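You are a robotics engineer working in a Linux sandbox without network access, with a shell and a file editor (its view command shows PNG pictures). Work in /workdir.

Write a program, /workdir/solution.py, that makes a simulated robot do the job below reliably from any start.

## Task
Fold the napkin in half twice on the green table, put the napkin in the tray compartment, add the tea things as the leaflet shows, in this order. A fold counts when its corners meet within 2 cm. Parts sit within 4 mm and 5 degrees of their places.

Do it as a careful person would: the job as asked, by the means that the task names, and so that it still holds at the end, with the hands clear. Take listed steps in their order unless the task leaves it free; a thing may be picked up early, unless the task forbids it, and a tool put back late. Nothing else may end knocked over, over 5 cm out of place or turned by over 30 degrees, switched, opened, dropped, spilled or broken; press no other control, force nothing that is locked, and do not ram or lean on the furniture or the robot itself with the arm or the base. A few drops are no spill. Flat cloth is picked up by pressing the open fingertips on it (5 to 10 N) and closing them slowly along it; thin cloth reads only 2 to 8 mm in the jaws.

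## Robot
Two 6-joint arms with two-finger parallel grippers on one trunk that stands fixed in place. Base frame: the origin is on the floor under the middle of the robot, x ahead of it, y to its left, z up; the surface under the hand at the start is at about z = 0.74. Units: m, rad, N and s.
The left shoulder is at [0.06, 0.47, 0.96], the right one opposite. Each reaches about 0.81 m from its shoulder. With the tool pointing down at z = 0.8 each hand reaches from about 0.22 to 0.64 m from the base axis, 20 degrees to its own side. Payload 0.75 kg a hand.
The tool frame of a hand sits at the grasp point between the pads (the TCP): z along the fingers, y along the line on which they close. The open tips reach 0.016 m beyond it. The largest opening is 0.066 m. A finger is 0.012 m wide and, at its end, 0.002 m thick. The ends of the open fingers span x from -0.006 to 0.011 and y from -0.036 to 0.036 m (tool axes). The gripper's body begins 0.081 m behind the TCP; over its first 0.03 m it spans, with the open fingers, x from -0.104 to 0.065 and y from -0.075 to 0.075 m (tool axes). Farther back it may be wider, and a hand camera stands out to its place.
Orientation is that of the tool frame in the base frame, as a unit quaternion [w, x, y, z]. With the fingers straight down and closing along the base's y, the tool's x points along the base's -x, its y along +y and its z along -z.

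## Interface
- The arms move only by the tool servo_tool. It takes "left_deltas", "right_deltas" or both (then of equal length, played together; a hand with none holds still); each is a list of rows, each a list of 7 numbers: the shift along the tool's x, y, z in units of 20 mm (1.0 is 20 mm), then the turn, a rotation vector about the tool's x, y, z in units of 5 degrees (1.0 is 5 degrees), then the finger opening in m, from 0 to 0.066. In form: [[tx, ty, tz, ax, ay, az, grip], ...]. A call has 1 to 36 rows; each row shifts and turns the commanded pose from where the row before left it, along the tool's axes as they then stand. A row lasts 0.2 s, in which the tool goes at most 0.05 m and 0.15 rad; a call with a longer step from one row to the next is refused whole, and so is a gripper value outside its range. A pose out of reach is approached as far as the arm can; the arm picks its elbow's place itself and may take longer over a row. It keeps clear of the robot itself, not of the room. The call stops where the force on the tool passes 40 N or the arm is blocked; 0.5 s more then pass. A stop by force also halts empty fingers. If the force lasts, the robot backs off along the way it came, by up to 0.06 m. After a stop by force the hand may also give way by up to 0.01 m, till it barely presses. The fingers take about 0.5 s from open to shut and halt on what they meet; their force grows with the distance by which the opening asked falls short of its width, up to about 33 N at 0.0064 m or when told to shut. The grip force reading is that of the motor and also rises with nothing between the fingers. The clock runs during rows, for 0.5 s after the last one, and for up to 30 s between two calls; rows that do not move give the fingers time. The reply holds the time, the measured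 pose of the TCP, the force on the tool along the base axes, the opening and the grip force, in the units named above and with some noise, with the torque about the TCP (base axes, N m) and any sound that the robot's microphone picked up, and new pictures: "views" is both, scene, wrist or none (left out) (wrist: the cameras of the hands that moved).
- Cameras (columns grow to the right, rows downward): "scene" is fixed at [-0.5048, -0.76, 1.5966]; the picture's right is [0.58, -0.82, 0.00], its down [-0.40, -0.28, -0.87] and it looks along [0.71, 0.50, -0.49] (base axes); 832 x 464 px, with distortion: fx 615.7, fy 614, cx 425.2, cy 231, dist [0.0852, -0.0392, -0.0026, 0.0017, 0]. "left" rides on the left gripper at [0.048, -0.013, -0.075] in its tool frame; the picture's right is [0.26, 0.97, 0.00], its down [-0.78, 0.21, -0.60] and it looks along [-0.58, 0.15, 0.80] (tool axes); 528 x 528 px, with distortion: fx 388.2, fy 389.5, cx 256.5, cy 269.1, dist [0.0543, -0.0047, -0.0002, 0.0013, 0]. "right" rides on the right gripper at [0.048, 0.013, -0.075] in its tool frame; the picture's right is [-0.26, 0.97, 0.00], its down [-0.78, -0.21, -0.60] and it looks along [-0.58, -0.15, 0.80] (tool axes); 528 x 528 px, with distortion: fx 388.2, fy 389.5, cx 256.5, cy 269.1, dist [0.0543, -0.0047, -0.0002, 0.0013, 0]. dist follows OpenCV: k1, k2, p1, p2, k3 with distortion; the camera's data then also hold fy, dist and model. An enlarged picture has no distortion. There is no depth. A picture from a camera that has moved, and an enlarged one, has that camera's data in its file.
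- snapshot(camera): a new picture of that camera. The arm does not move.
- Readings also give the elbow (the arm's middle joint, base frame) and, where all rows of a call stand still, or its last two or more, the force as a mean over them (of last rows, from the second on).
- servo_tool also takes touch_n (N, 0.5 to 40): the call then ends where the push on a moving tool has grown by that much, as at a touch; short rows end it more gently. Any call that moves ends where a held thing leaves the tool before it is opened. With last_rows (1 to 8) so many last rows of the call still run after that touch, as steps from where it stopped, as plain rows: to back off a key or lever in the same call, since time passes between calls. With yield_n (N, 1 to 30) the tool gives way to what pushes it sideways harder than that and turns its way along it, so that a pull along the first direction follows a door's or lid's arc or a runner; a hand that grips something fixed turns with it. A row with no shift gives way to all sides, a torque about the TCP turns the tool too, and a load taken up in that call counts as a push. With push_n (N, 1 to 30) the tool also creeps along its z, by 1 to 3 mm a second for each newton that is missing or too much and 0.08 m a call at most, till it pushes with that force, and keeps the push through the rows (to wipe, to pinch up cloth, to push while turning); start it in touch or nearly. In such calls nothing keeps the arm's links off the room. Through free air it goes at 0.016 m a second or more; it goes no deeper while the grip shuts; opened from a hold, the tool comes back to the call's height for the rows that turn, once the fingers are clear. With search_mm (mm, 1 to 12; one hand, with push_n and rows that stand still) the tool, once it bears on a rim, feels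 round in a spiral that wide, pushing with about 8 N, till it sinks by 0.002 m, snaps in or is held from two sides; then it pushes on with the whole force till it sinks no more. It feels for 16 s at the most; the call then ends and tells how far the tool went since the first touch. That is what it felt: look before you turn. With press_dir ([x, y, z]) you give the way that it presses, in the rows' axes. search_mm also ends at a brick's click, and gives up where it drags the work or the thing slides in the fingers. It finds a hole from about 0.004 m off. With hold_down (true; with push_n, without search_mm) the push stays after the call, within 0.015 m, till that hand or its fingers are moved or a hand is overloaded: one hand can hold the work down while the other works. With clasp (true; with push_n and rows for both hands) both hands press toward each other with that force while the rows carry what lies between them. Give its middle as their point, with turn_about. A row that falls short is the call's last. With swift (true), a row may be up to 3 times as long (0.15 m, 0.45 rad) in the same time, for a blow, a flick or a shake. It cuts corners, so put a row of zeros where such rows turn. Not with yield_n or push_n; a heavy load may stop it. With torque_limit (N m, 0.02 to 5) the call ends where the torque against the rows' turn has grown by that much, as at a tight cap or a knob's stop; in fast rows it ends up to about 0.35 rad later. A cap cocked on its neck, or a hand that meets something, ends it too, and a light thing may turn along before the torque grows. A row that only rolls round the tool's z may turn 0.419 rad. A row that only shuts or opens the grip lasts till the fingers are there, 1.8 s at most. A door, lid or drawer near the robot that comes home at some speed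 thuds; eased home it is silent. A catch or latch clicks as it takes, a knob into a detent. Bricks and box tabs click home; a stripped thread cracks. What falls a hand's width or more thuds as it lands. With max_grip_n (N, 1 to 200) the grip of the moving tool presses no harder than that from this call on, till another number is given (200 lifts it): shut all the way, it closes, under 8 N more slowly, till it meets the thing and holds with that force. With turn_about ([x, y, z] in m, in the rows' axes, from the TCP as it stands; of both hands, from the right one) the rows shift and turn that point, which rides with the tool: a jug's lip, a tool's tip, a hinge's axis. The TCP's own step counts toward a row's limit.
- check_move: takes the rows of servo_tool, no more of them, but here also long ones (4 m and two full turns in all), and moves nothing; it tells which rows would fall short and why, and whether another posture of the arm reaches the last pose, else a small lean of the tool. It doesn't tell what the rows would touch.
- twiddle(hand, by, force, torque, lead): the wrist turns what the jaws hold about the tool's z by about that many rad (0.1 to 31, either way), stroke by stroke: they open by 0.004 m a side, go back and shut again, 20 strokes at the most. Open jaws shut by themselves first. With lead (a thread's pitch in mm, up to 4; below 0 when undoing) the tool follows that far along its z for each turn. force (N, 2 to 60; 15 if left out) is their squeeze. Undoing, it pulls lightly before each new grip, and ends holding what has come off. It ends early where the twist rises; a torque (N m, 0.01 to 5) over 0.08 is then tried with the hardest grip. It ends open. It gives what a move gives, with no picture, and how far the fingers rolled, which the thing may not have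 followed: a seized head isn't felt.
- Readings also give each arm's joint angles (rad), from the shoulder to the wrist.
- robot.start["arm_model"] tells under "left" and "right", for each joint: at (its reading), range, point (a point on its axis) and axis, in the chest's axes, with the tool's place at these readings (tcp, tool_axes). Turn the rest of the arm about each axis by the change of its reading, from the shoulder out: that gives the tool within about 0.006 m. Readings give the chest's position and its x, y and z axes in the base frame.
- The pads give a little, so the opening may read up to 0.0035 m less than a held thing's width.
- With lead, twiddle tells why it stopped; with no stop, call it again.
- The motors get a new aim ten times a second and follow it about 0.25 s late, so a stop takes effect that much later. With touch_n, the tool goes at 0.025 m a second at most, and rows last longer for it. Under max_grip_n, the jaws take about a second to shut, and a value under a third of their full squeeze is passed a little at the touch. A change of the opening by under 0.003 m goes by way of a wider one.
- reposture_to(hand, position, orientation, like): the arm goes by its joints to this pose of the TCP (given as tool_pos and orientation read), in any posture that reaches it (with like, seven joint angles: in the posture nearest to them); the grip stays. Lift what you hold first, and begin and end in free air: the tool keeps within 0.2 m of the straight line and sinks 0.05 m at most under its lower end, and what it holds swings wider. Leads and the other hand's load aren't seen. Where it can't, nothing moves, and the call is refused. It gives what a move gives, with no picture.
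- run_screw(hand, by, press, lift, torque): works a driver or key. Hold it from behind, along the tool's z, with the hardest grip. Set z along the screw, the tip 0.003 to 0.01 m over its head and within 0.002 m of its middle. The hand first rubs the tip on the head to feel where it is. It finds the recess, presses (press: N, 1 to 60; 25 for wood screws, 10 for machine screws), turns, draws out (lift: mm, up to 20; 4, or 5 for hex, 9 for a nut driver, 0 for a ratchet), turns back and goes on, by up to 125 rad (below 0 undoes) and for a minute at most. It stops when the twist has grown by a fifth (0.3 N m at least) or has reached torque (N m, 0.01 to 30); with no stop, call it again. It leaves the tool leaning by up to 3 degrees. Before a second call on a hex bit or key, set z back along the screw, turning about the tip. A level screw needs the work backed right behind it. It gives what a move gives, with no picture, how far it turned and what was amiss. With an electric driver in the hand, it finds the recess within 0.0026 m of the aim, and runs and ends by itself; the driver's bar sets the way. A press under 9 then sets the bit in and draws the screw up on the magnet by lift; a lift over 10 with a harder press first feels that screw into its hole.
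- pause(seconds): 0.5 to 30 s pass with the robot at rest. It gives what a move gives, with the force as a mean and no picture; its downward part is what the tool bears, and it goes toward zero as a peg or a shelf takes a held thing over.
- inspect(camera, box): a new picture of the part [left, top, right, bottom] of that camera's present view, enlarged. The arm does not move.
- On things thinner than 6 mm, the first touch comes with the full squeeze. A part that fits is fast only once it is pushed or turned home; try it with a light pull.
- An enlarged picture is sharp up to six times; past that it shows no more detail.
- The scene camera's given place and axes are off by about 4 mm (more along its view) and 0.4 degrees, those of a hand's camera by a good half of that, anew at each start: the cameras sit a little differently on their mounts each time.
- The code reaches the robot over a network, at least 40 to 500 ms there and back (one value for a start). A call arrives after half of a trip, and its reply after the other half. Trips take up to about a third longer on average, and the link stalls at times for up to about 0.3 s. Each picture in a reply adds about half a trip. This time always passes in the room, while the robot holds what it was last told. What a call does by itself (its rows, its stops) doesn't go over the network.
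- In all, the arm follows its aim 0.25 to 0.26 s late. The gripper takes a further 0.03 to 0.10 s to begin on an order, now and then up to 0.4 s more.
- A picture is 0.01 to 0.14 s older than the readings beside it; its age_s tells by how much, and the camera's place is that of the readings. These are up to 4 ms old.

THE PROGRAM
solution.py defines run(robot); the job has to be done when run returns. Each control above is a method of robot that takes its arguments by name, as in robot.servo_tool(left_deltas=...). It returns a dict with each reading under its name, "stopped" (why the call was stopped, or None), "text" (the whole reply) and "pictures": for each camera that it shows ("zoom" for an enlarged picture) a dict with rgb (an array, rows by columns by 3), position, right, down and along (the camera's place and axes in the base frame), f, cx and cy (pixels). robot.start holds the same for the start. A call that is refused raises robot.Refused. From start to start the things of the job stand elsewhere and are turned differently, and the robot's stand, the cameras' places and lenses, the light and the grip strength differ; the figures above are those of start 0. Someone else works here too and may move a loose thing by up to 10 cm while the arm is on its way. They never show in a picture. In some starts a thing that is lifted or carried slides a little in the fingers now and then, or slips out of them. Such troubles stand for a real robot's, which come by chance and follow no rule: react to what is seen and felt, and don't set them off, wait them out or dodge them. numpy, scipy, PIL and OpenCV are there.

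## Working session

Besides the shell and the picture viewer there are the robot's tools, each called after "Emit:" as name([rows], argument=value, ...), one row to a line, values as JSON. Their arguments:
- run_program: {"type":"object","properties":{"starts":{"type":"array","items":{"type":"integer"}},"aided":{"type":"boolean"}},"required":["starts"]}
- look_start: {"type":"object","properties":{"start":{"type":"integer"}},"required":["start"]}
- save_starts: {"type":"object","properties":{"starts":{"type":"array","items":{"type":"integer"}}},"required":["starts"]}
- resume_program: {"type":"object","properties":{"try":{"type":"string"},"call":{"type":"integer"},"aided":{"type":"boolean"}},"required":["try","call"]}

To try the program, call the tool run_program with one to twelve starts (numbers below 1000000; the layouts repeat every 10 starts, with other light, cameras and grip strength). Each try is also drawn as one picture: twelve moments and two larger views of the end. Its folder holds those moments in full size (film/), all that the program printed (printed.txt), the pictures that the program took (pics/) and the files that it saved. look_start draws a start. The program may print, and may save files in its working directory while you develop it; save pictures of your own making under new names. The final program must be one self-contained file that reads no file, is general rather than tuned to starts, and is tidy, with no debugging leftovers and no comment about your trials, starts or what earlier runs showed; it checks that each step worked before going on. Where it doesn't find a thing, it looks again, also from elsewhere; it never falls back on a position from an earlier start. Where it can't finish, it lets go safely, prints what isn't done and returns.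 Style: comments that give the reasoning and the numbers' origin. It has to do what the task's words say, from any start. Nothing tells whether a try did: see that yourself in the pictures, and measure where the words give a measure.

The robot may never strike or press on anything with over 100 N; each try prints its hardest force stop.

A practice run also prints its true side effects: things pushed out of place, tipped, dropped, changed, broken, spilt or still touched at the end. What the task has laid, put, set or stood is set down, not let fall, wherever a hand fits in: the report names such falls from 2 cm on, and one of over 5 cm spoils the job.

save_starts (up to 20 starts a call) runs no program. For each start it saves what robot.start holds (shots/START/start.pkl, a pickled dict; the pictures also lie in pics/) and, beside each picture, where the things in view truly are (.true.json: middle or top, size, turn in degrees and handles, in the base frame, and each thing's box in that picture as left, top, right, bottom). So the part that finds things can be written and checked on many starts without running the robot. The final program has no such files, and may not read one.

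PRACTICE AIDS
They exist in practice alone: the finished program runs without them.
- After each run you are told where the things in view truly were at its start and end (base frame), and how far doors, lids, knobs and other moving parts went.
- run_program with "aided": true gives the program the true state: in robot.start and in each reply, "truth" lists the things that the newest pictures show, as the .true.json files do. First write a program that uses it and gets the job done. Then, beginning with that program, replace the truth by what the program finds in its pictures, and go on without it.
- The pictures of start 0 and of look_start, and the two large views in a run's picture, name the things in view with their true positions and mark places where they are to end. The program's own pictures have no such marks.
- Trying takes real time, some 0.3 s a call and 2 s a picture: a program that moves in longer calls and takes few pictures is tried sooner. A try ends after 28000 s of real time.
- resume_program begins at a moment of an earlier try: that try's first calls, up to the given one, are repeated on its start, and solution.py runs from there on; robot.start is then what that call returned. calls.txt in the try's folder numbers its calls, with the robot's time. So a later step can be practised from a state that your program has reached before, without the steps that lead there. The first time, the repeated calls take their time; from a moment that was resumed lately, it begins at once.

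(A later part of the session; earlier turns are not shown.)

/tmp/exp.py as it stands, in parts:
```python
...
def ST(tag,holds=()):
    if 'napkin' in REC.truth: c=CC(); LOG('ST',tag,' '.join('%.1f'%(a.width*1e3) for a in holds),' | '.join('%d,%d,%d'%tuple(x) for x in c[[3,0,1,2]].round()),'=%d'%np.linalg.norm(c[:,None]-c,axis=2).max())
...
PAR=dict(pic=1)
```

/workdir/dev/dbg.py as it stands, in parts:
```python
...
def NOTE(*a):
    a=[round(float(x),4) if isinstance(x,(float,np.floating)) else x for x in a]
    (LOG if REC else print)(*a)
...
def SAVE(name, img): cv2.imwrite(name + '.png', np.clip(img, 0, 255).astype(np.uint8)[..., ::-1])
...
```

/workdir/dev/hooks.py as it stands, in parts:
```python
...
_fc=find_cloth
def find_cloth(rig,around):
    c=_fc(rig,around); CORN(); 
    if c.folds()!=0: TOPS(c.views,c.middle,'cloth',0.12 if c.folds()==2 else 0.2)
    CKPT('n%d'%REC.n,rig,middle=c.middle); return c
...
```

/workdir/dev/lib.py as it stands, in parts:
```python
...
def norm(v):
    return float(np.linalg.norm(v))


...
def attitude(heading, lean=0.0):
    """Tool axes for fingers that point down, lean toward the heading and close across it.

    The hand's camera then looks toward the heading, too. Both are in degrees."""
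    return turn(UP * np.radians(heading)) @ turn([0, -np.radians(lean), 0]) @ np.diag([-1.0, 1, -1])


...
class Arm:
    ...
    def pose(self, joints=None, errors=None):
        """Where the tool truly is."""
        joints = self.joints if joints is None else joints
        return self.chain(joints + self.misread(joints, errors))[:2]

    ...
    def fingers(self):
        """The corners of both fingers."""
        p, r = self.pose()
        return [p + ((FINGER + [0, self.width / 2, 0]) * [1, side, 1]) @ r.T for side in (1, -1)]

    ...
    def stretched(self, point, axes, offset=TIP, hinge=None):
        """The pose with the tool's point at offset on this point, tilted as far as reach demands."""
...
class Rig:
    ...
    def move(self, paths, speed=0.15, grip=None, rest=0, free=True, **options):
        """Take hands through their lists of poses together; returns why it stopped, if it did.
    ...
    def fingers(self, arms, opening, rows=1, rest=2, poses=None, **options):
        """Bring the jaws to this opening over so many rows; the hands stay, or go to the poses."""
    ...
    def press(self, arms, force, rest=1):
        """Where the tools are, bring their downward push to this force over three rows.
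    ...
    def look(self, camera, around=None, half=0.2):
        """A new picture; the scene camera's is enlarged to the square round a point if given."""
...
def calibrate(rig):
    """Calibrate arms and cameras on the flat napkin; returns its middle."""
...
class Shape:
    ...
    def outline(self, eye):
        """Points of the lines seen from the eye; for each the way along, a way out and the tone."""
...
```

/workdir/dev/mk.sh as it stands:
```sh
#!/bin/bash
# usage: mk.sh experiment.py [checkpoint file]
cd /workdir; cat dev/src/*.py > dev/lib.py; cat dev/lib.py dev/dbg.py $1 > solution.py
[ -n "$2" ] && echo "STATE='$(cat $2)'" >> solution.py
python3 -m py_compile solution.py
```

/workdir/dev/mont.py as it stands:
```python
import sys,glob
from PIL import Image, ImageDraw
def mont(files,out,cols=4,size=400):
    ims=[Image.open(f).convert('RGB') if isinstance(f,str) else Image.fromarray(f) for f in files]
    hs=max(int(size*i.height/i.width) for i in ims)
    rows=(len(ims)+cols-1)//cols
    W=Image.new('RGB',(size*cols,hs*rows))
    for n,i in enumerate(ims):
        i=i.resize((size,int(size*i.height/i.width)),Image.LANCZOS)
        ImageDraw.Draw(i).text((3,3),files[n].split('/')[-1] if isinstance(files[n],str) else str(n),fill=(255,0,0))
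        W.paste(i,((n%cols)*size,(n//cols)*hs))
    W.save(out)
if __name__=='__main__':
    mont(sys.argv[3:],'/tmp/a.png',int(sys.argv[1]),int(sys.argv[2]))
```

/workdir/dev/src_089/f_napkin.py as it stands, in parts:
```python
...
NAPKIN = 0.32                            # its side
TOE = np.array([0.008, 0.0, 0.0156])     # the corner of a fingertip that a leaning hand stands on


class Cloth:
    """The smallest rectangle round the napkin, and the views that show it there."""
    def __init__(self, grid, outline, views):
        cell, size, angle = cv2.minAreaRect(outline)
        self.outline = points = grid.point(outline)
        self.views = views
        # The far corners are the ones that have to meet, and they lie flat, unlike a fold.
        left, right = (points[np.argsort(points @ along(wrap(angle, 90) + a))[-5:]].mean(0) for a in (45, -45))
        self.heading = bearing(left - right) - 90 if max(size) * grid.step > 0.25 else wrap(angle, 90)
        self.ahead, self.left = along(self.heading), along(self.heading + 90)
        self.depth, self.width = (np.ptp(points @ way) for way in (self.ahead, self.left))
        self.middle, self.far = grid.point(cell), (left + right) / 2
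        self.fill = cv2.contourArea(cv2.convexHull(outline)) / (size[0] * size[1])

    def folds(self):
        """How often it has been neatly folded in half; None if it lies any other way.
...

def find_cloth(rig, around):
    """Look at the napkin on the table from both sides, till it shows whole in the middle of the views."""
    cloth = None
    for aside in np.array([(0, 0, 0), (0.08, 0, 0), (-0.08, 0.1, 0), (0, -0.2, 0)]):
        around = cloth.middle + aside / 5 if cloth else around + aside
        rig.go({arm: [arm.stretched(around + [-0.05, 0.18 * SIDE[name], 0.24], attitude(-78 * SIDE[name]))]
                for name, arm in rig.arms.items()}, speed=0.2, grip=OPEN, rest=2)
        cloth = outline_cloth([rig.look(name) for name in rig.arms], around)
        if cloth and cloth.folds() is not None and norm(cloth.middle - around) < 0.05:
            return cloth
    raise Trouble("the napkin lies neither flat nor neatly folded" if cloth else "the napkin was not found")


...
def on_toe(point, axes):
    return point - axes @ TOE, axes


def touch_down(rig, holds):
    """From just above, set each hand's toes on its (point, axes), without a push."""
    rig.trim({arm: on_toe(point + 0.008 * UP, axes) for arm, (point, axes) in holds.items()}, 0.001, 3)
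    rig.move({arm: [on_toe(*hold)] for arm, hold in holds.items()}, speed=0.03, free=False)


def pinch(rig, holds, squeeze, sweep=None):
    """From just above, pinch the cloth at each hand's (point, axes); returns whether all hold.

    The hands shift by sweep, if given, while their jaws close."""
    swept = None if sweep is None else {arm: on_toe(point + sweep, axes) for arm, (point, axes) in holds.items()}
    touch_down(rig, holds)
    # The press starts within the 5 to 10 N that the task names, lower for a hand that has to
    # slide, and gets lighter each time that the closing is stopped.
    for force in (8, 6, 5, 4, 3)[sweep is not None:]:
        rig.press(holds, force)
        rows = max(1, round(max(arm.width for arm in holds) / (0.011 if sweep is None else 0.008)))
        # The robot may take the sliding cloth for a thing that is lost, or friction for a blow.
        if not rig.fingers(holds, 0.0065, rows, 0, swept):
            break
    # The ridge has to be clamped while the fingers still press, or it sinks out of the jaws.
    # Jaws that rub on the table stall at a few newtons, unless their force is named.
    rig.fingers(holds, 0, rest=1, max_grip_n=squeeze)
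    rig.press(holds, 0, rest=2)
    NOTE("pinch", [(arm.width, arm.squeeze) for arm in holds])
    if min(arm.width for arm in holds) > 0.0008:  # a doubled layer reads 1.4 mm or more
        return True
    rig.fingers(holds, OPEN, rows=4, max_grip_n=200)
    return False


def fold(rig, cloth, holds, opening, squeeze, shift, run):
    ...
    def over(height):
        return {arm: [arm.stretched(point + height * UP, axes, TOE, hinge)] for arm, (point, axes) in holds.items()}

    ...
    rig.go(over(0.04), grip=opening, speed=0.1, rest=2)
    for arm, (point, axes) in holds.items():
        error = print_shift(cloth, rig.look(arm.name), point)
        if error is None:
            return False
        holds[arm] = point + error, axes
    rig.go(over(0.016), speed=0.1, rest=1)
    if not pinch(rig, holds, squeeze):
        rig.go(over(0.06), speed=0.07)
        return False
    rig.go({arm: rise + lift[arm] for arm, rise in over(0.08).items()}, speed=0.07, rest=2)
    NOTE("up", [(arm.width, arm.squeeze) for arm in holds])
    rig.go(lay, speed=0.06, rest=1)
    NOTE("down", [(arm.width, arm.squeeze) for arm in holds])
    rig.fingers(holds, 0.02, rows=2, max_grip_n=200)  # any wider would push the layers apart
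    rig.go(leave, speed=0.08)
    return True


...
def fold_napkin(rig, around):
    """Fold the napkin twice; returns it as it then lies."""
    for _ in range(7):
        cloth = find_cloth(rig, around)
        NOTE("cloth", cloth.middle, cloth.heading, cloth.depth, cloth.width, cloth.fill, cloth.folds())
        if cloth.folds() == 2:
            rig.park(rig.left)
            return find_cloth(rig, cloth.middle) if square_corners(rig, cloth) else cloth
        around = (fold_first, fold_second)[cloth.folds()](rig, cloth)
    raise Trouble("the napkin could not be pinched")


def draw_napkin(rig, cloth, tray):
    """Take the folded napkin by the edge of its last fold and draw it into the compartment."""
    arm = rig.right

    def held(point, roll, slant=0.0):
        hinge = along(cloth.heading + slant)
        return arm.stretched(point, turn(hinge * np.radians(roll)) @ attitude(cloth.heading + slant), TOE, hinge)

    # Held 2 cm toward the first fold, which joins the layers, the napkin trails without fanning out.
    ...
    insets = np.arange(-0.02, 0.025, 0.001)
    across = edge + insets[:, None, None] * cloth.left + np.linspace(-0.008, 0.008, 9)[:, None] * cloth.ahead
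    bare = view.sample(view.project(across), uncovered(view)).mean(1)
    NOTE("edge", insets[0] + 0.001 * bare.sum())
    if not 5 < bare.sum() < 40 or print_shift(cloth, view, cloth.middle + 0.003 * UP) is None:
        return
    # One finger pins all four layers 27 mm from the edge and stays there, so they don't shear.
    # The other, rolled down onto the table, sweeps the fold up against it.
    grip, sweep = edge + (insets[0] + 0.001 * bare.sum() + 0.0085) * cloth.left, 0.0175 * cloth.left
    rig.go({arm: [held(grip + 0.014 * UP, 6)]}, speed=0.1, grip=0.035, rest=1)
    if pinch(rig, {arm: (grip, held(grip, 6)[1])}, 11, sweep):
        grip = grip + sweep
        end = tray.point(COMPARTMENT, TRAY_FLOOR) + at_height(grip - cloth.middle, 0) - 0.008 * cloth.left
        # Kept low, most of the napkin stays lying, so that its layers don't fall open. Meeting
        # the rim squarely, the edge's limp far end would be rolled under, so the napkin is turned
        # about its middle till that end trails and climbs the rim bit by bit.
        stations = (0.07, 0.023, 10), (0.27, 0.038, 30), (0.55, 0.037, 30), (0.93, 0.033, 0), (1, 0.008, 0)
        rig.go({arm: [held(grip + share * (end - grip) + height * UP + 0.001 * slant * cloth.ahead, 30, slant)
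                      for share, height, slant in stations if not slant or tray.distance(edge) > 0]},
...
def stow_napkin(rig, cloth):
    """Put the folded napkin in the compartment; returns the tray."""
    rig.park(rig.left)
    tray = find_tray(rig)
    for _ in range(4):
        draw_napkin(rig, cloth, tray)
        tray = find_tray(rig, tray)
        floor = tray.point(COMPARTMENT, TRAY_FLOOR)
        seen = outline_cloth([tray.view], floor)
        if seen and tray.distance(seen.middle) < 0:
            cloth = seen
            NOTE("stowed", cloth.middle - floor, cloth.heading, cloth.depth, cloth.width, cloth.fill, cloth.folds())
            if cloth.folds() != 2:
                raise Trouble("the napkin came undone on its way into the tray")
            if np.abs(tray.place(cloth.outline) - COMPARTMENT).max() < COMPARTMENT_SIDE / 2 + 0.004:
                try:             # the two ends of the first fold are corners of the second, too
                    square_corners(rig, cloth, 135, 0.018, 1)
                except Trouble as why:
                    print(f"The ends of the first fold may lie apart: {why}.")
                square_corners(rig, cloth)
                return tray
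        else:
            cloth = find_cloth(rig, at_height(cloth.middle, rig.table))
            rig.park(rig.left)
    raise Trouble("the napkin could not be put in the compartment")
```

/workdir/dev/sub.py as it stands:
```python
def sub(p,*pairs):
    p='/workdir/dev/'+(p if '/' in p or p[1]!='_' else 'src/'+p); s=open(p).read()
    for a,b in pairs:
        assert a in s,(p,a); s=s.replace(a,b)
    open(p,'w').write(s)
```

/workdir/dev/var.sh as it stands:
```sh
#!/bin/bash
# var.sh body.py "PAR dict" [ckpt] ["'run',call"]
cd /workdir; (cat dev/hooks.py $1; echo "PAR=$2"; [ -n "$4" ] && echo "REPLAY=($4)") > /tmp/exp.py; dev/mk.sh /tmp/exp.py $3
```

```bash
cd /workdir; cat dev/dbg.py; cat > solution.py <<'E'
import cv2
def run(robot):
    s=robot.start
    print({k:s[k] for k in s if 'grip' in k or k=='stopped' or 'force' in k or 'tool_pos' in k})
    for h in ('left','right'): cv2.imwrite(h+'.png',robot.snapshot(camera=h)['pictures'][h]['rgb'][...,::-1])
E
```

```text
# ======== development harness (not part of the final program)
import pickle as _pk, base64 as _b64, zlib as _zl, time as _tm, traceback as _tb, sys as _sys
np.set_printoptions(precision=4, suppress=True, linewidth=200)
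class Rec:
    def __init__(s, robot):
        s._r = robot; s.start = robot.start; s.Refused = robot.Refused; s.n = 0; s.truth = {}; s.clock = 0
        s._old = []
        if globals().get('REPLAY'):
            with open('/workdir/runs/%s/calls.pkl' % REPLAY[0], 'rb') as f: s._old = [_pk.load(f) for _ in range(REPLAY[1] + 1)]
            s.start = s._undump(0)
        s._f = open('calls.pkl', 'wb'); s._dump(('start', {}, dict(s.start))); s._see(s.start)
    def _undump(s, n):
        r = dict(s._old[n][2]); r['pictures'] = {k: {**p, 'rgb': cv2.imdecode(p['rgb'], 1)} for k, p in r['pictures'].items()}; return r
    def live(s): return s.n + 1 >= len(s._old)
    def _dump(s, x):
        n, kw, r = x; r = dict(r)
        r['pictures'] = {k: {**p, 'rgb': cv2.imencode('.png', p['rgb'])[1]} for k, p in (r.get('pictures') or {}).items()}
        _pk.dump((n, kw, r), s._f); s._f.flush()
    def _see(s, r):
        for t in r.get('truth') or []: s.truth[t['name']] = t
        s.clock = r.get('clock', s.clock)
    def __getattr__(s, name):
        def f(**kw):
            if s.live(): r = getattr(s._r, name)(**kw)
            else:
                o = s._old[s.n + 1]; r = s._undump(s.n + 1)
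                assert o[0] == name and all(np.shape(o[1].get(k)) == np.shape(v) and np.allclose(o[1][k], v, atol=2e-3) for k, v in kw.items() if 'deltas' in k), 'replay differs at %d' % (s.n + 1)
            s.n += 1; s._dump((name, kw, r)); s._see(r); s.last = r
            if r.get('stopped'): LOG('STOPPED', r['stopped'])
            for l in r['text'].split('\n'):
                if 'sound' in l or 'heard' in l: LOG('SOUND', l)
            return r
        return f
REC = None; _lf = None
def LOG(*a):
    global _lf
    _lf = _lf or open('log.txt', 'w')
    print('[%d %.0fs]' % (REC.n, REC.clock), *a, file=_lf); _lf.flush()
def NOTE(*a):
    a=[round(float(x),4) if isinstance(x,(float,np.floating)) else x for x in a]
    (LOG if REC else print)(*a)
def _plain(o, skip): return {k: v for k, v in o.__dict__.items() if k not in skip}
def CKPT(name, rig, **extra):
    d = dict(rig=_plain(rig, ('robot', 'left', 'right', 'arms', 'scene', 'go')), left=rig.left.__dict__, right=rig.right.__dict__, extra=extra,
             scene={**_plain(rig.scene, ('rgb', 'clear', 'logs', 'hues')), 'shape': rig.scene.rgb.shape}, n=REC.n, truth=REC.truth)
    open('ckpt_%s.txt' % name, 'w').write(_b64.b64encode(_zl.compress(_pk.dumps(d))).decode()); LOG('CKPT', name)
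def RESTORE(text):
    d = _pk.loads(_zl.decompress(_b64.b64decode(text)))
    while REC.n < d['n']: REC.n += 1; REC._dump(('pad', {}, {}))
    REC.truth = {**d.get('truth', {}), **({} if REC._old else REC.truth)}
    rig = Rig.__new__(Rig); rig.__dict__.update(d['rig']); rig.robot = REC; rig.arms = {}
    for h in SIDE:
        a = Arm.__new__(Arm); a.__dict__.update(d[h]); setattr(rig, h, a); rig.arms[h] = a
    rig.scene = View.__new__(View); rig.scene.__dict__.update(d['scene']); rig.scene.rgb = np.zeros(d['scene']['shape'], np.float32)
    return rig, d['extra']
_look = Rig.look
def _look2(self, *a, **k):
    v = _look(self, *a, **k); v.n = REC.n
    d = _plain(v, ('rgb', 'clear', 'logs', 'hues')); d.update(white=self.white.get(v.camera), table=self.table, truth=dict(REC.truth), caller=[f.name for f in _tb.extract_stack()[-5:-1]],
        arms={h: dict(x.__dict__) for h, x in self.arms.items()})
    with open('views.pkl', 'ab') as f: _pk.dump(d, f)
    return v
Rig.look = _look2
_settle = Arm.settle
def _settle2(a):
    miss = a.chain(a.joints)[0] - a.chain(a.goal)[0] if hasattr(a, 'goal') else np.zeros(3)
    _settle(a)
    if REC:
        with open('settle.pkl', 'ab') as f: _pk.dump((REC.n, a.name, a.joints, a.aim, a.ahead, a.bias, a.chain(a.joints)[2][2], miss), f)
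Arm.settle = _settle2
def SAVE(name, img): cv2.imwrite(name + '.png', np.clip(img, 0, 255).astype(np.uint8)[..., ::-1])
_run = run
def run(robot):
    global REC
    REC = Rec(robot); t0 = _tm.time()
    try: main(REC)
    except Exception: LOG(_tb.format_exc()); print(_tb.format_exc()[-150:])
    LOG('real time', _tm.time() - t0, 'cpu', _tm.process_time())
def NOTE2(*a): pass
```

Emit:
resume_program(try="090_start219", call=38)

```text
start 219: the program ran to its end; ended at 59 s after 2 calls; force stops 0; side effects: tea napkin is still touched; picture: runs/093_start219/film.png
truly, at the start (base frame, m): napkin middle [0.474, 0.04, 0.74], its own corners [[0.306, 0.191, 0.74], [0.323, -0.128, 0.74], [0.642, -0.111, 0.74], [0.625, 0.208, 0.74]], 100% lying open; green table top [0.614, 0.0, 0.74], turned -90.0 degrees; tray compartment top [0.418, -0.315, 0.746], turned -90.0 degrees; pink tea beaker middle [0.563, 0.424, 0.785], turned -96.0 degrees; steel tea strainer middle [0.457, 0.449, 0.773], turned -102.0 degrees; panda lid middle [0.45, 0.297, 0.759], turned -70.0 degrees; green tea caddy middle [0.674, 0.174, 0.771], turned -107.0 degrees; yellow sugar pot middle [0.568, 0.339, 0.766], turned -99.0 degrees; yellow sugar lid middle [0.317, 0.316, 0.755], turned -110.0 degrees; bamboo tea tray middle [0.466, -0.315, 0.752], turned -90.0 degrees
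truly, at the end (base frame, m): napkin middle [0.475, 0.038, 0.741], its own corners [[0.326, 0.186, 0.74], [0.359, -0.133, 0.74], [0.615, -0.115, 0.74], [0.599, 0.205, 0.74]], 85% lying open; tray compartment top [0.418, -0.315, 0.746], turned -90.0 degrees; pink tea beaker middle [0.563, 0.424, 0.785], turned -96.0 degrees; steel tea strainer middle [0.457, 0.449, 0.773], turned -102.0 degrees; panda lid middle [0.45, 0.297, 0.759], turned -70.0 degrees; green tea caddy middle [0.674, 0.174, 0.771], turned -107.0 degrees; yellow sugar pot middle [0.568, 0.339, 0.766], turned -99.0 degrees; yellow sugar lid middle [0.317, 0.316, 0.755], turned -110.0 degrees; bamboo tea tray middle [0.466, -0.315, 0.752], turned -90.0 degrees; tea tray leaflet middle [0.804, -0.367, 0.873], turned -101.0 degrees
{'stopped': None, 'left_tool_pos': [0.4694, 0.1458, 0.7585], 'left_force': [-1.5, 0.0, 9.3], 'left_mean force': [1.9, -1.13, 10.15], 'left_grip_width': 0.0, 'left_grip_force': 12.5, 'right_tool_pos': [0.4825, -0.0703, 0.7574], 'right_force': [1.1, 1.9, 4.5], 'right_mean force': [-3.91, -2.93, 4.68], 'right_grip_width': 0.0017, 'right_grip_force': 23.0}
```

Emit:
resume_program(try="090_start219", call=36)

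```text
start 219: the program ran to its end; ended at 56 s after 2 calls; force stops 0; side effects: tea napkin is still touched; picture: runs/094_start219/film.png
truly, at the start (base frame, m): napkin middle [0.474, 0.04, 0.74], its own corners [[0.306, 0.191, 0.74], [0.323, -0.128, 0.74], [0.642, -0.111, 0.74], [0.625, 0.208, 0.74]], 100% lying open; green table top [0.614, 0.0, 0.74], turned -90.0 degrees; tray compartment top [0.418, -0.315, 0.746], turned -90.0 degrees; pink tea beaker middle [0.563, 0.424, 0.785], turned -96.0 degrees; steel tea strainer middle [0.457, 0.449, 0.773], turned -102.0 degrees; panda lid middle [0.45, 0.297, 0.759], turned -70.0 degrees; green tea caddy middle [0.674, 0.174, 0.771], turned -107.0 degrees; yellow sugar pot middle [0.568, 0.339, 0.766], turned -99.0 degrees; yellow sugar lid middle [0.317, 0.316, 0.755], turned -110.0 degrees; bamboo tea tray middle [0.466, -0.315, 0.752], turned -90.0 degrees
truly, at the end (base frame, m): napkin middle [0.473, 0.038, 0.741], its own corners [[0.321, 0.184, 0.74], [0.357, -0.134, 0.74], [0.618, -0.113, 0.74], [0.598, 0.206, 0.74]], 87% lying open; green table top [0.614, 0.0, 0.74], turned -90.0 degrees; tray compartment top [0.418, -0.315, 0.746], turned -90.0 degrees; pink tea beaker middle [0.563, 0.424, 0.785], turned -96.0 degrees; steel tea strainer middle [0.457, 0.449, 0.773], turned -102.0 degrees; panda lid middle [0.45, 0.297, 0.759], turned -70.0 degrees; green tea caddy middle [0.674, 0.174, 0.771], turned -107.0 degrees; yellow sugar pot middle [0.568, 0.339, 0.766], turned -99.0 degrees; yellow sugar lid middle [0.317, 0.316, 0.755], turned -110.0 degrees; bamboo tea tray middle [0.466, -0.315, 0.752], turned -90.0 degrees; tea tray leaflet middle [0.804, -0.367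, 0.873], turned -101.0 degrees
{'stopped': None, 'left_tool_pos': [0.468, 0.1463, 0.7582], 'left_force': [-4.4, 1.6, 15.0], 'left_mean force': [-0.33, 0.13, 15.68], 'left_grip_width': 0.0062, 'left_grip_force': 1.8, 'right_tool_pos': [0.482, -0.071, 0.7573], 'right_force': [4.9, 5.2, 13.3], 'right_mean force': [4.93, 4.56, 13.61], 'right_grip_width': 0.005, 'right_grip_force': 0.0}
```

```bash
cd /workdir; python3 dev/mont.py 4 400 runs/094*/{left,right}.png runs/093*/{left,right}.png
```

```text
(no output)
```

View /tmp/a.png

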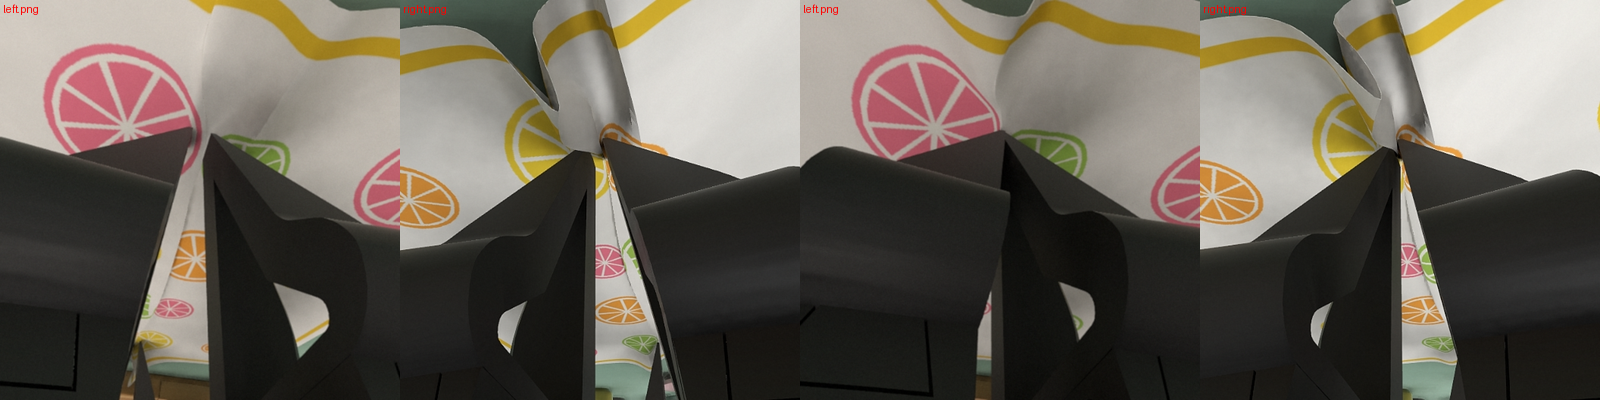

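```bash
cd /workdir; cat > solution.py <<'E'
import cv2, numpy as np
def run(robot):
    def rows(gs,z=0,**k):
        r=[[0,0,z,0,0,0,float(g)] for g in gs]; s=robot.servo_tool(left_deltas=r,right_deltas=r,**k); print(s['stopped'],s['left_grip_width'],s['right_grip_width'])
    rows([0,0],max_grip_n=25)
    rows(np.linspace(0,.057,7)[1:],max_grip_n=200)
    for h in ('left','right'): cv2.imwrite(h+'0.png',robot.snapshot(camera=h)['pictures'][h]['rgb'][...,::-1])
    rows([.057]*3,-.3); rows([.057]*5,-1.5)
    for h in ('left','right'): cv2.imwrite(h+'1.png',robot.snapshot(camera=h)['pictures'][h]['rgb'][...,::-1])
E
```

```text
(no output)
```

Emit:
resume_program(try="090_start219", call=36)

```text
start 219: the program ran to its end; ended at 74 s after 8 calls; force stops 0; side effects: none; picture: runs/095_start219/film.png
truly, at the start (base frame, m): napkin middle [0.474, 0.04, 0.74], its own corners [[0.306, 0.191, 0.74], [0.323, -0.128, 0.74], [0.642, -0.111, 0.74], [0.625, 0.208, 0.74]], 100% lying open; green table top [0.614, 0.0, 0.74], turned -90.0 degrees; tray compartment top [0.418, -0.315, 0.746], turned -90.0 degrees; pink tea beaker middle [0.563, 0.424, 0.785], turned -96.0 degrees; steel tea strainer middle [0.457, 0.449, 0.773], turned -102.0 degrees; panda lid middle [0.45, 0.297, 0.759], turned -70.0 degrees; green tea caddy middle [0.674, 0.174, 0.771], turned -107.0 degrees; yellow sugar pot middle [0.568, 0.339, 0.766], turned -99.0 degrees; yellow sugar lid middle [0.317, 0.316, 0.755], turned -110.0 degrees; bamboo tea tray middle [0.466, -0.315, 0.752], turned -90.0 degrees
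truly, at the end (base frame, m): napkin middle [0.45, 0.036, 0.742], its own corners [[0.323, 0.197, 0.74], [0.323, -0.123, 0.74], [0.57, -0.12, 0.74], [0.547, 0.197, 0.74]], 77% lying open; tray compartment top [0.418, -0.315, 0.746], turned -90.0 degrees; pink tea beaker middle [0.563, 0.424, 0.785], turned -96.0 degrees; steel tea strainer middle [0.457, 0.449, 0.773], turned -102.0 degrees; panda lid middle [0.45, 0.297, 0.759], turned -70.0 degrees; green tea caddy middle [0.674, 0.174, 0.771], turned -107.0 degrees; yellow sugar pot middle [0.568, 0.339, 0.766], turned -99.0 degrees; yellow sugar lid middle [0.317, 0.316, 0.755], turned -110.0 degrees; bamboo tea tray middle [0.466, -0.315, 0.752], turned -90.0 degrees; tea tray leaflet middle [0.804, -0.367, 0.873], turned -101.0 degrees
None 0.0 0.0017
None 0.0568 0.0573
None 0.0571 0.0567
None 0.0568 0.0566
```

```bash
cd /workdir; python3 dev/mont.py 4 400 runs/095*/{left,right}{0,1}.png
```

```text
(no output)
```

View /tmp/a.png

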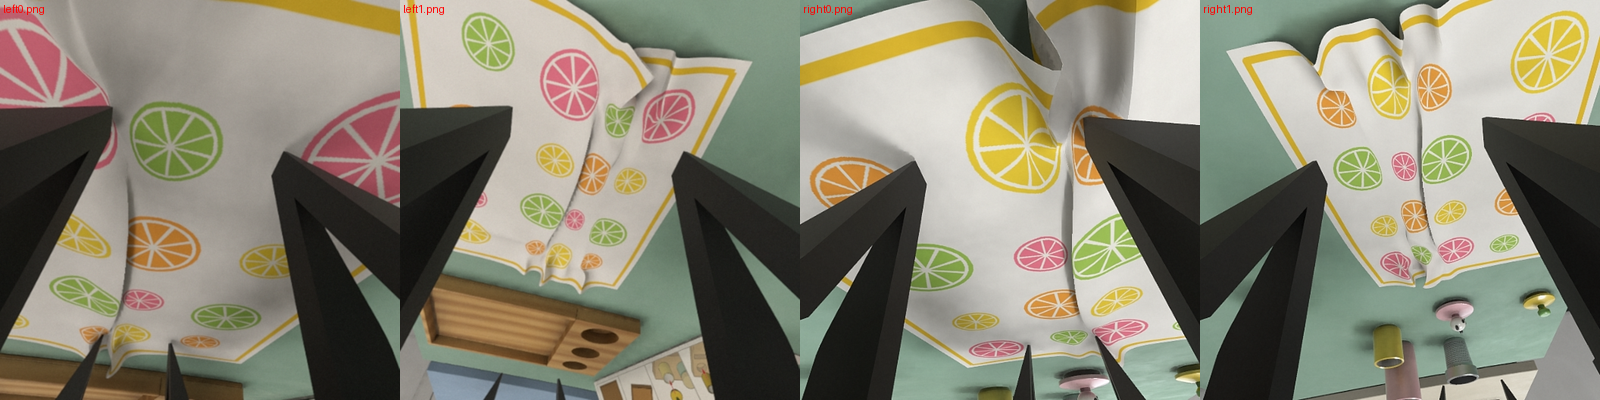

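```bash
cd /workdir/dev; cat > /tmp/s.py <<'E'
from sub import sub
sub('f_napkin.py',
('def draw_napkin(rig, cloth, tray):','def draw_napkin(rig, cloth, tray, opening=0.035):'),
('''    grip, sweep = edge + (insets[0] + 0.001 * bare.sum() + 0.0085) * cloth.left, 0.0175 * cloth.left
    rig.go({arm: [held(grip + 0.014 * UP, 6)]}, speed=0.1, grip=0.035, rest=1)
''','''    sweep = opening / 2 * cloth.left
    grip = edge + (insets[0] + 0.001 * bare.sum() - 0.009) * cloth.left + sweep
    rig.go({arm: [held(grip + 0.014 * UP, 6)]}, speed=0.1, grip=opening, rest=1)
'''))
E
PYTHONPATH=. python3 /tmp/s.py; cd ..; cat > dev/e40b.py <<'E'
_sq=square_corners; _dn=draw_napkin; _pl=Rig.play; _pi=pinch
class Done(Exception): pass
DRAW=[]
def draw_napkin(rig,c,t):
    DRAW.append(1); return _dn(rig,c,t,PAR.get('o',.035))
def pinch(rig,holds,squeeze,sweep=None):
    return _pi(rig,holds,PAR.get('sq',11) if DRAW else squeeze,sweep)
def play(rig,steps,**o):
    if DRAW and PAR.get('pic') and _sys._getframe(2).f_code.co_name=='pinch' and _sys._getframe(1).f_code.co_name=='fingers':
        rows=steps[rig.right]
        for part in ([[r] for r in rows] if PAR.get('step') and not o else [rows]):
            SAVE('s%03d_r'%REC.n,rig.look('right').rgb[:400,60:460]); r=_pl(rig,{rig.right:part},**o); ST('row',[rig.right])
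        if o: SAVE('s%03d_r'%REC.n,rig.look('right').rgb[:400,60:460])
        return r
    return _pl(rig,steps,**o)
Rig.play=play
def square_corners(rig,cloth,aside=45,*a):
    if aside>90: raise Done()
    return _sq(rig,cloth,aside,*a)
def main(robot):
    rig=Rig(robot); m=calibrate(rig)
    c=fold_napkin(rig,m)
    try: stow_napkin(rig,c)
    except Done: ST('end')
E
cat > dev/cv.sh <<'E'
#!/bin/bash
d=$(ls -d /workdir/runs/* | tail -1); awk '/\] edge/{p=1} p' $d/log.txt | grep -E "ST |stowed|pinch|down|STOP" | cut -c1-130; python3 /workdir/dev/mont.py 6 266 $(ls $d/s*_[rs].* 2>/dev/null) $(ls $d/s*tray* | tail -1)
E
dev/var.sh dev/e40b.py "dict(pic=1,step=1)" "" "'091_start211',93"
```

```text
(no output)
```

Emit:
resume_program(try="091_start211", call=93, aided=true)

```text
start 211: the program ran to its end; ended at 219 s after 23 calls; force stops 0; side effects: none; picture: runs/096_start211/film.png
truly, at the start (base frame, m): napkin middle [0.474, 0.04, 0.74], its own corners [[0.306, 0.191, 0.74], [0.323, -0.128, 0.74], [0.642, -0.112, 0.74], [0.625, 0.208, 0.74]], 100% lying open; green table top [0.614, 0.0, 0.74], turned -90.0 degrees; tray compartment top [0.418, -0.315, 0.746], turned -90.0 degrees; pink tea beaker middle [0.69, 0.318, 0.785], turned -56.0 degrees; steel tea strainer middle [0.537, 0.449, 0.773], turned -92.0 degrees; panda lid middle [0.315, 0.407, 0.759], turned -72.0 degrees; green tea caddy middle [0.692, 0.175, 0.771], turned -94.0 degrees; yellow sugar pot middle [0.556, 0.322, 0.766], turned -77.0 degrees; yellow sugar lid middle [0.475, 0.317, 0.755], turned -106.0 degrees
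truly, at the end (base frame, m): napkin middle [0.415, -0.311, 0.753], its own corners [[0.466, -0.231, 0.746], [0.458, -0.228, 0.746], [0.465, -0.232, 0.746], [0.466, -0.241, 0.753]], 18% lying open; green table top [0.614, 0.0, 0.74], turned -90.0 degrees; tray compartment top [0.418, -0.315, 0.746], turned -90.0 degrees; pink tea beaker middle [0.69, 0.318, 0.785], turned -56.0 degrees; steel tea strainer middle [0.537, 0.449, 0.773], turned -92.0 degrees; panda lid middle [0.315, 0.407, 0.759], turned -72.0 degrees; green tea caddy middle [0.692, 0.175, 0.771], turned -94.0 degrees; yellow sugar pot middle [0.556, 0.322, 0.766], turned -77.0 degrees; yellow sugar lid middle [0.475, 0.317, 0.755], turned -106.0 degrees; bamboo tea tray middle [0.466, -0.315, 0.752], turned -90.0 degrees
```

```bash
cd /workdir; dev/cv.sh
```

```text
[101 199s] ST row 29.1 435,47,4 | 436,50,0 | 428,52,0 | 435,49,0 =9
[103 200s] ST row 21.2 435,46,5 | 436,50,0 | 428,51,0 | 435,49,0 =9
[105 201s] STOPPED stopped in row 1 (right hand): the held thing left the tool; the commanded pose is now the measured one
[105 201s] ST row 13.9 433,53,4 | 435,57,0 | 427,57,0 | 434,55,0 =8
[107 203s] ST row 6.9 433,50,4 | 434,54,0 | 426,55,0 | 433,53,0 =9
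[109 204s] ST row 1.8 431,48,4 | 433,53,1 | 425,54,0 | 433,52,0 =9
[111 206s] pinch [(0.0018, 13.5)]
[112 213s] down 0.0018 13.9
[116 219s] stowed [0.0009 0.0057 0.    ] 11.3099 0.1341 0.1575 0.8826 2
[116 219s] ST end  466,-241,13 | 466,-231,6 | 458,-228,6 | 465,-232,6 =16
```

View /tmp/a.png

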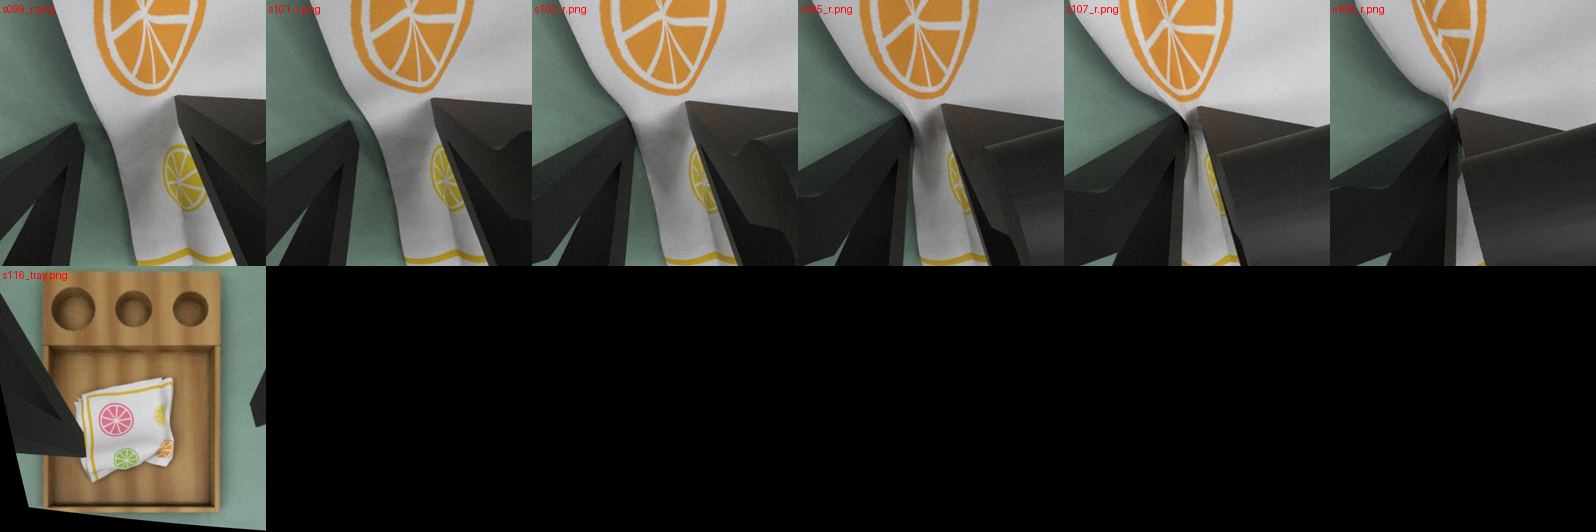

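```bash
cd /workdir; dev/var.sh dev/e40b.py "dict(pic=1,o=.047)" "" "'091_start211',93"
```

```text
(no output)
```

Emit:
resume_program(try="091_start211", call=93, aided=true)

```text
start 211: the program ran to its end; ended at 221 s after 17 calls; force stops 0; side effects: none; picture: runs/097_start211/film.png
truly, at the start (base frame, m): napkin middle [0.474, 0.04, 0.74], its own corners [[0.306, 0.191, 0.74], [0.323, -0.128, 0.74], [0.642, -0.112, 0.74], [0.625, 0.208, 0.74]], 100% lying open; green table top [0.614, 0.0, 0.74], turned -90.0 degrees; tray compartment top [0.418, -0.315, 0.746], turned -90.0 degrees; pink tea beaker middle [0.69, 0.318, 0.785], turned -56.0 degrees; steel tea strainer middle [0.537, 0.449, 0.773], turned -92.0 degrees; panda lid middle [0.315, 0.407, 0.759], turned -72.0 degrees; green tea caddy middle [0.692, 0.175, 0.771], turned -94.0 degrees; yellow sugar pot middle [0.556, 0.322, 0.766], turned -77.0 degrees; yellow sugar lid middle [0.475, 0.317, 0.755], turned -106.0 degrees
truly, at the end (base frame, m): napkin middle [0.409, -0.316, 0.751], its own corners [[0.467, -0.236, 0.746], [0.458, -0.234, 0.746], [0.47, -0.237, 0.746], [0.464, -0.239, 0.749]], 20% lying open; green table top [0.614, 0.0, 0.74], turned -90.0 degrees; tray compartment top [0.418, -0.315, 0.746], turned -90.0 degrees; pink tea beaker middle [0.69, 0.318, 0.785], turned -56.0 degrees; steel tea strainer middle [0.537, 0.449, 0.773], turned -92.0 degrees; panda lid middle [0.315, 0.407, 0.759], turned -72.0 degrees; green tea caddy middle [0.692, 0.175, 0.771], turned -94.0 degrees; yellow sugar pot middle [0.556, 0.322, 0.766], turned -77.0 degrees; yellow sugar lid middle [0.475, 0.317, 0.755], turned -106.0 degrees; bamboo tea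 tray middle [0.466, -0.315, 0.752], turned -90.0 degrees
```

```bash
cd /workdir; dev/cv.sh; dev/var.sh dev/e40b.py "dict(pic=1,o=.058)" "" "'091_start211',93"
```

```text
[101 203s] ST row 5.5 431,55,3 | 435,56,1 | 426,56,0 | 433,53,0 =9
[103 205s] ST row 2.3 428,56,4 | 432,57,0 | 425,57,0 | 434,53,0 =9
[105 207s] pinch [(0.0023, 10.2)]
[106 214s] down 0.0023 9.5
[110 220s] stowed [-0.0046 -0.0001  0.    ] 10.4077 0.1473 0.152 0.9336 2
[110 220s] ST end  464,-239,9 | 467,-236,6 | 458,-234,6 | 470,-237,6 =12
```

Emit:
resume_program(try="091_start211", call=93, aided=true)

```text
start 211: the program ran to its end; ended at 220 s after 20 calls; force stops 1, the hardest at 40 N; side effects: none; picture: runs/098_start211/film.png
truly, at the start (base frame, m): napkin middle [0.474, 0.04, 0.74], its own corners [[0.306, 0.191, 0.74], [0.323, -0.128, 0.74], [0.642, -0.112, 0.74], [0.625, 0.208, 0.74]], 100% lying open; green table top [0.614, 0.0, 0.74], turned -90.0 degrees; tray compartment top [0.418, -0.315, 0.746], turned -90.0 degrees; pink tea beaker middle [0.69, 0.318, 0.785], turned -56.0 degrees; steel tea strainer middle [0.537, 0.449, 0.773], turned -92.0 degrees; panda lid middle [0.315, 0.407, 0.759], turned -72.0 degrees; green tea caddy middle [0.692, 0.175, 0.771], turned -94.0 degrees; yellow sugar pot middle [0.556, 0.322, 0.766], turned -77.0 degrees; yellow sugar lid middle [0.475, 0.317, 0.755], turned -106.0 degrees
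truly, at the end (base frame, m): napkin middle [0.41, -0.28, 0.757], its own corners [[0.447, -0.19, 0.766], [0.435, -0.194, 0.768], [0.456, -0.206, 0.746], [0.45, -0.203, 0.764]], 18% lying open; green table top [0.614, 0.0, 0.74], turned -90.0 degrees; tray compartment top [0.418, -0.315, 0.746], turned -90.0 degrees; pink tea beaker middle [0.69, 0.318, 0.785], turned -56.0 degrees; steel tea strainer middle [0.537, 0.449, 0.773], turned -92.0 degrees; panda lid middle [0.315, 0.407, 0.759], turned -72.0 degrees; green tea caddy middle [0.692, 0.175, 0.771], turned -94.0 degrees; yellow sugar pot middle [0.556, 0.322, 0.766], turned -77.0 degrees; yellow sugar lid middle [0.475, 0.317, 0.755], turned -106.0 degrees; bamboo tea tray middle [0.466, -0.315, 0.752], turned -90.0 degrees
```

```bash
cd /workdir; dev/cv.sh; python3 dev/mont.py 4 300 runs/097*/s*_r.png $(ls runs/097*/s*tray.png | tail -1) runs/098*/s*_r.png $(ls runs/098*/s*tray.png | tail -1)
```

```text
[101 199s] STOPPED stopped in row 3 (right hand): the force on the tool passed its limit at 40 N (the readings are from after the 
[101 199s] ST row 36.4 435,45,3 | 436,50,0 | 428,51,0 | 435,49,0 =9
[104 203s] ST row 7.4 433,57,3 | 436,57,1 | 428,57,0 | 434,53,0 =8
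[106 205s] ST row 1.7 432,60,3 | 435,60,1 | 428,59,0 | 434,56,0 =7
[108 206s] pinch [(0.0017, 9.7)]
[109 213s] down 0.0017 9.0
[113 220s] stowed [-0.0045  0.0399  0.    ] 14.0362 0.1606 0.1305 0.8264 2
[113 220s] ST end  450,-203,24 | 447,-190,26 | 435,-194,28 | 456,-206,6 =32
```

View /tmp/a.png

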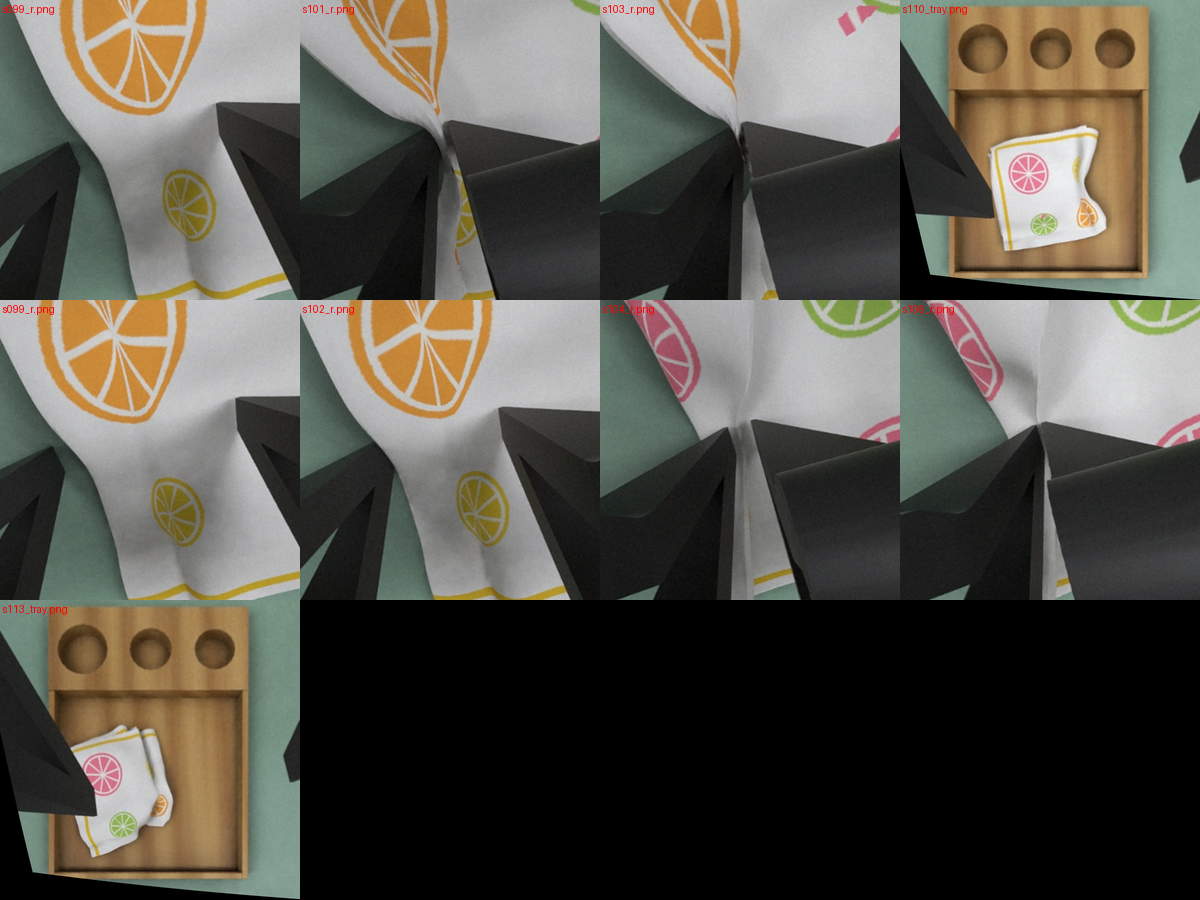

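```bash
cd /workdir/dev; ls ../runs | tail -3; diff -r src src_089; cat sub.py
```

```text
096_start211
097_start211
098_start211
diff -r src/f_napkin.py src_089/f_napkin.py
303c303
< def draw_napkin(rig, cloth, tray, opening=0.035):
---
> def draw_napkin(rig, cloth, tray):
324,326c324,325
<     sweep = opening / 2 * cloth.left
<     grip = edge + (insets[0] + 0.001 * bare.sum() - 0.009) * cloth.left + sweep
<     rig.go({arm: [held(grip + 0.014 * UP, 6)]}, speed=0.1, grip=opening, rest=1)
---
>     grip, sweep = edge + (insets[0] + 0.001 * bare.sum() + 0.0085) * cloth.left, 0.0175 * cloth.left
>     rig.go({arm: [held(grip + 0.014 * UP, 6)]}, speed=0.1, grip=0.035, rest=1)
def sub(p,*pairs):
    p='/workdir/dev/'+(p if '/' in p or p[1]!='_' else 'src/'+p); s=open(p).read()
    for a,b in pairs:
        assert a in s,(p,a); s=s.replace(a,b)
    open(p,'w').write(s)
```

```bash
cd /workdir/dev; cat > /tmp/s.py <<'E'
from sub import sub
sub('f_napkin.py',
('''def find_cloth(rig, around):
''','''def find_cloth(rig, around, neat=True):
'''),
('if cloth and cloth.folds() is not None and norm','if cloth and (cloth.folds() is not None or not neat) and norm'),
('''def pinch(rig, holds, squeeze, sweep=None):
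    """From just above, pinch the cloth at each hand's (point, axes); returns whether all hold.

    The hands shift by sweep, if given, while their jaws close."""
''','''def pinch(rig, holds, squeeze, sweep=None, least=TWO_LAYERS):
    """From just above, pinch the cloth at each hand's (point, axes); returns whether all hold enough.

    The hands shift by sweep, if given, while their jaws close."""
'''),
('''    if min(arm.width for arm in holds) > 0.0008:  # a doubled layer reads 1.4 mm or more
        return True
    rig.fingers(holds, OPEN, rows=4, max_grip_n=200)
    return False
''','''    if min(arm.width for arm in holds) > least:
        return True
    rig.fingers(holds, 0.008, rest=1, max_grip_n=200)  # any wider would drag the cloth along
    rig.go({arm: [(arm.pose()[0] + 0.03 * UP, arm.pose()[1])] for arm in holds}, speed=0.04, grip=0.03)
    return False


def smooth(rig, before):
    """Pull out the pleat that a failed pinch has left, till both diagonals are as long as before."""
    for slant in (1, -1, 1, -1):
        cloth, ahead, left = find_cloth(rig, before.middle, neat=False), slant * before.ahead, before.left
        old, new = ([c.outline[np.argmax(side * c.outline @ (ahead + left))] for side in SIDE.values()]
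                    for c in (before, cloth))
        NOTE("smooth", norm(old[0] - old[1]), norm(new[0] - new[1]))
        if norm(new[0] - new[1]) > norm(old[0] - old[1]) - 0.008:
            continue
        pull, holds, ends = 0.55 * (old[0] - old[1] - new[0] + new[1]), {}, {}  # half each, and a little for slip
        for (name, arm), corner in zip(rig.arms.items(), new):
            point, heading = corner - SIDE[name] * (0.04 * ahead + 0.05 * left), before.heading - 90 * SIDE[name]
            end = point + SIDE[name] * pull
            holds[arm] = point, arm.stretched(end + 0.06 * UP, attitude(heading, 12), TOE)[1]
            ends[arm] = on_toe(end, holds[arm][1])
        rig.go({arm: [on_toe(point + height * UP, axes) for height in (0.12, 0.016)]
                for arm, (point, axes) in holds.items()}, grip=0.01, rest=1)
        touch_down(rig, holds)
        rig.press(holds, 3)
        rig.move({arm: [end] for arm, end in ends.items()}, speed=0.03, rest=1, free=False)
        rig.press(holds, 0)
        rig.go({arm: [(position + 0.06 * UP, axes)] for arm, (position, axes) in ends.items()}, speed=0.07)
'''),
('''        rig.go(over(0.06), speed=0.07)
        return False
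''','''        rig.go(over(0.06), speed=0.07)
        cloth.pleated = True
        return False
'''),
('''        self.views = views
''','''        self.views = views
        self.pleated = False     # whether a failed pinch has gathered it up since
'''),
('''        around = (fold_first, fold_second)[cloth.folds()](rig, cloth)
''','''        around = (fold_first, fold_second)[cloth.folds()](rig, cloth)
        if cloth.pleated:
            smooth(rig, cloth)
'''),
('''that a leaning hand stands on
''','''that a leaning hand stands on
# Least readings of the jaws: two layers read 1.4 to 1.9 mm, and four read 2.0 to 2.4 mm.
TWO_LAYERS, FOUR_LAYERS = 0.0008, 0.00195
'''),
('def draw_napkin(rig, cloth, tray, opening=0.035):','def draw_napkin(rig, cloth, tray, least, opening=0.035, roll=6):'),
('held(grip + 0.014 * UP, 6)','held(grip + 0.014 * UP, roll)'),
('held(grip, 6)[1])}, 11, sweep):','held(grip, roll)[1])}, 11, sweep, least):'),
('''    for _ in range(4):
        draw_napkin(rig, cloth, tray)
''','''    # Inner layers that aren't in the jaws may lag behind, so such a grip is only the last resort.
    for least in 2 * [FOUR_LAYERS] + 3 * [TWO_LAYERS]:
        draw_napkin(rig, cloth, tray, least)
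'''))
sub('e40b.py',("def draw_napkin(rig,c,t):","def draw_napkin(rig,c,t,l):"),("_dn(rig,c,t,PAR.get('o',.035))","_dn(rig,c,t,l,PAR.get('o',.035),PAR.get('r',6))"),
("def pinch(rig,holds,squeeze,sweep=None):","def pinch(rig,holds,squeeze,*a):"),("else squeeze,sweep)","else squeeze,*a)"))
sub('hooks.py',("def find_cloth(rig,around):\n    c=_fc(rig,around)","def find_cloth(rig,around,neat=True):\n    c=_fc(rig,around,neat)"),("if c.folds()!=0:","if c.folds()!=0 or not neat:"))
E
PYTHONPATH=. python3 /tmp/s.py; cd ..; dev/var.sh dev/e40b.py "dict(pic=1,o=.035)" "" "'091_start211',93"
```

```text
(no output)
```

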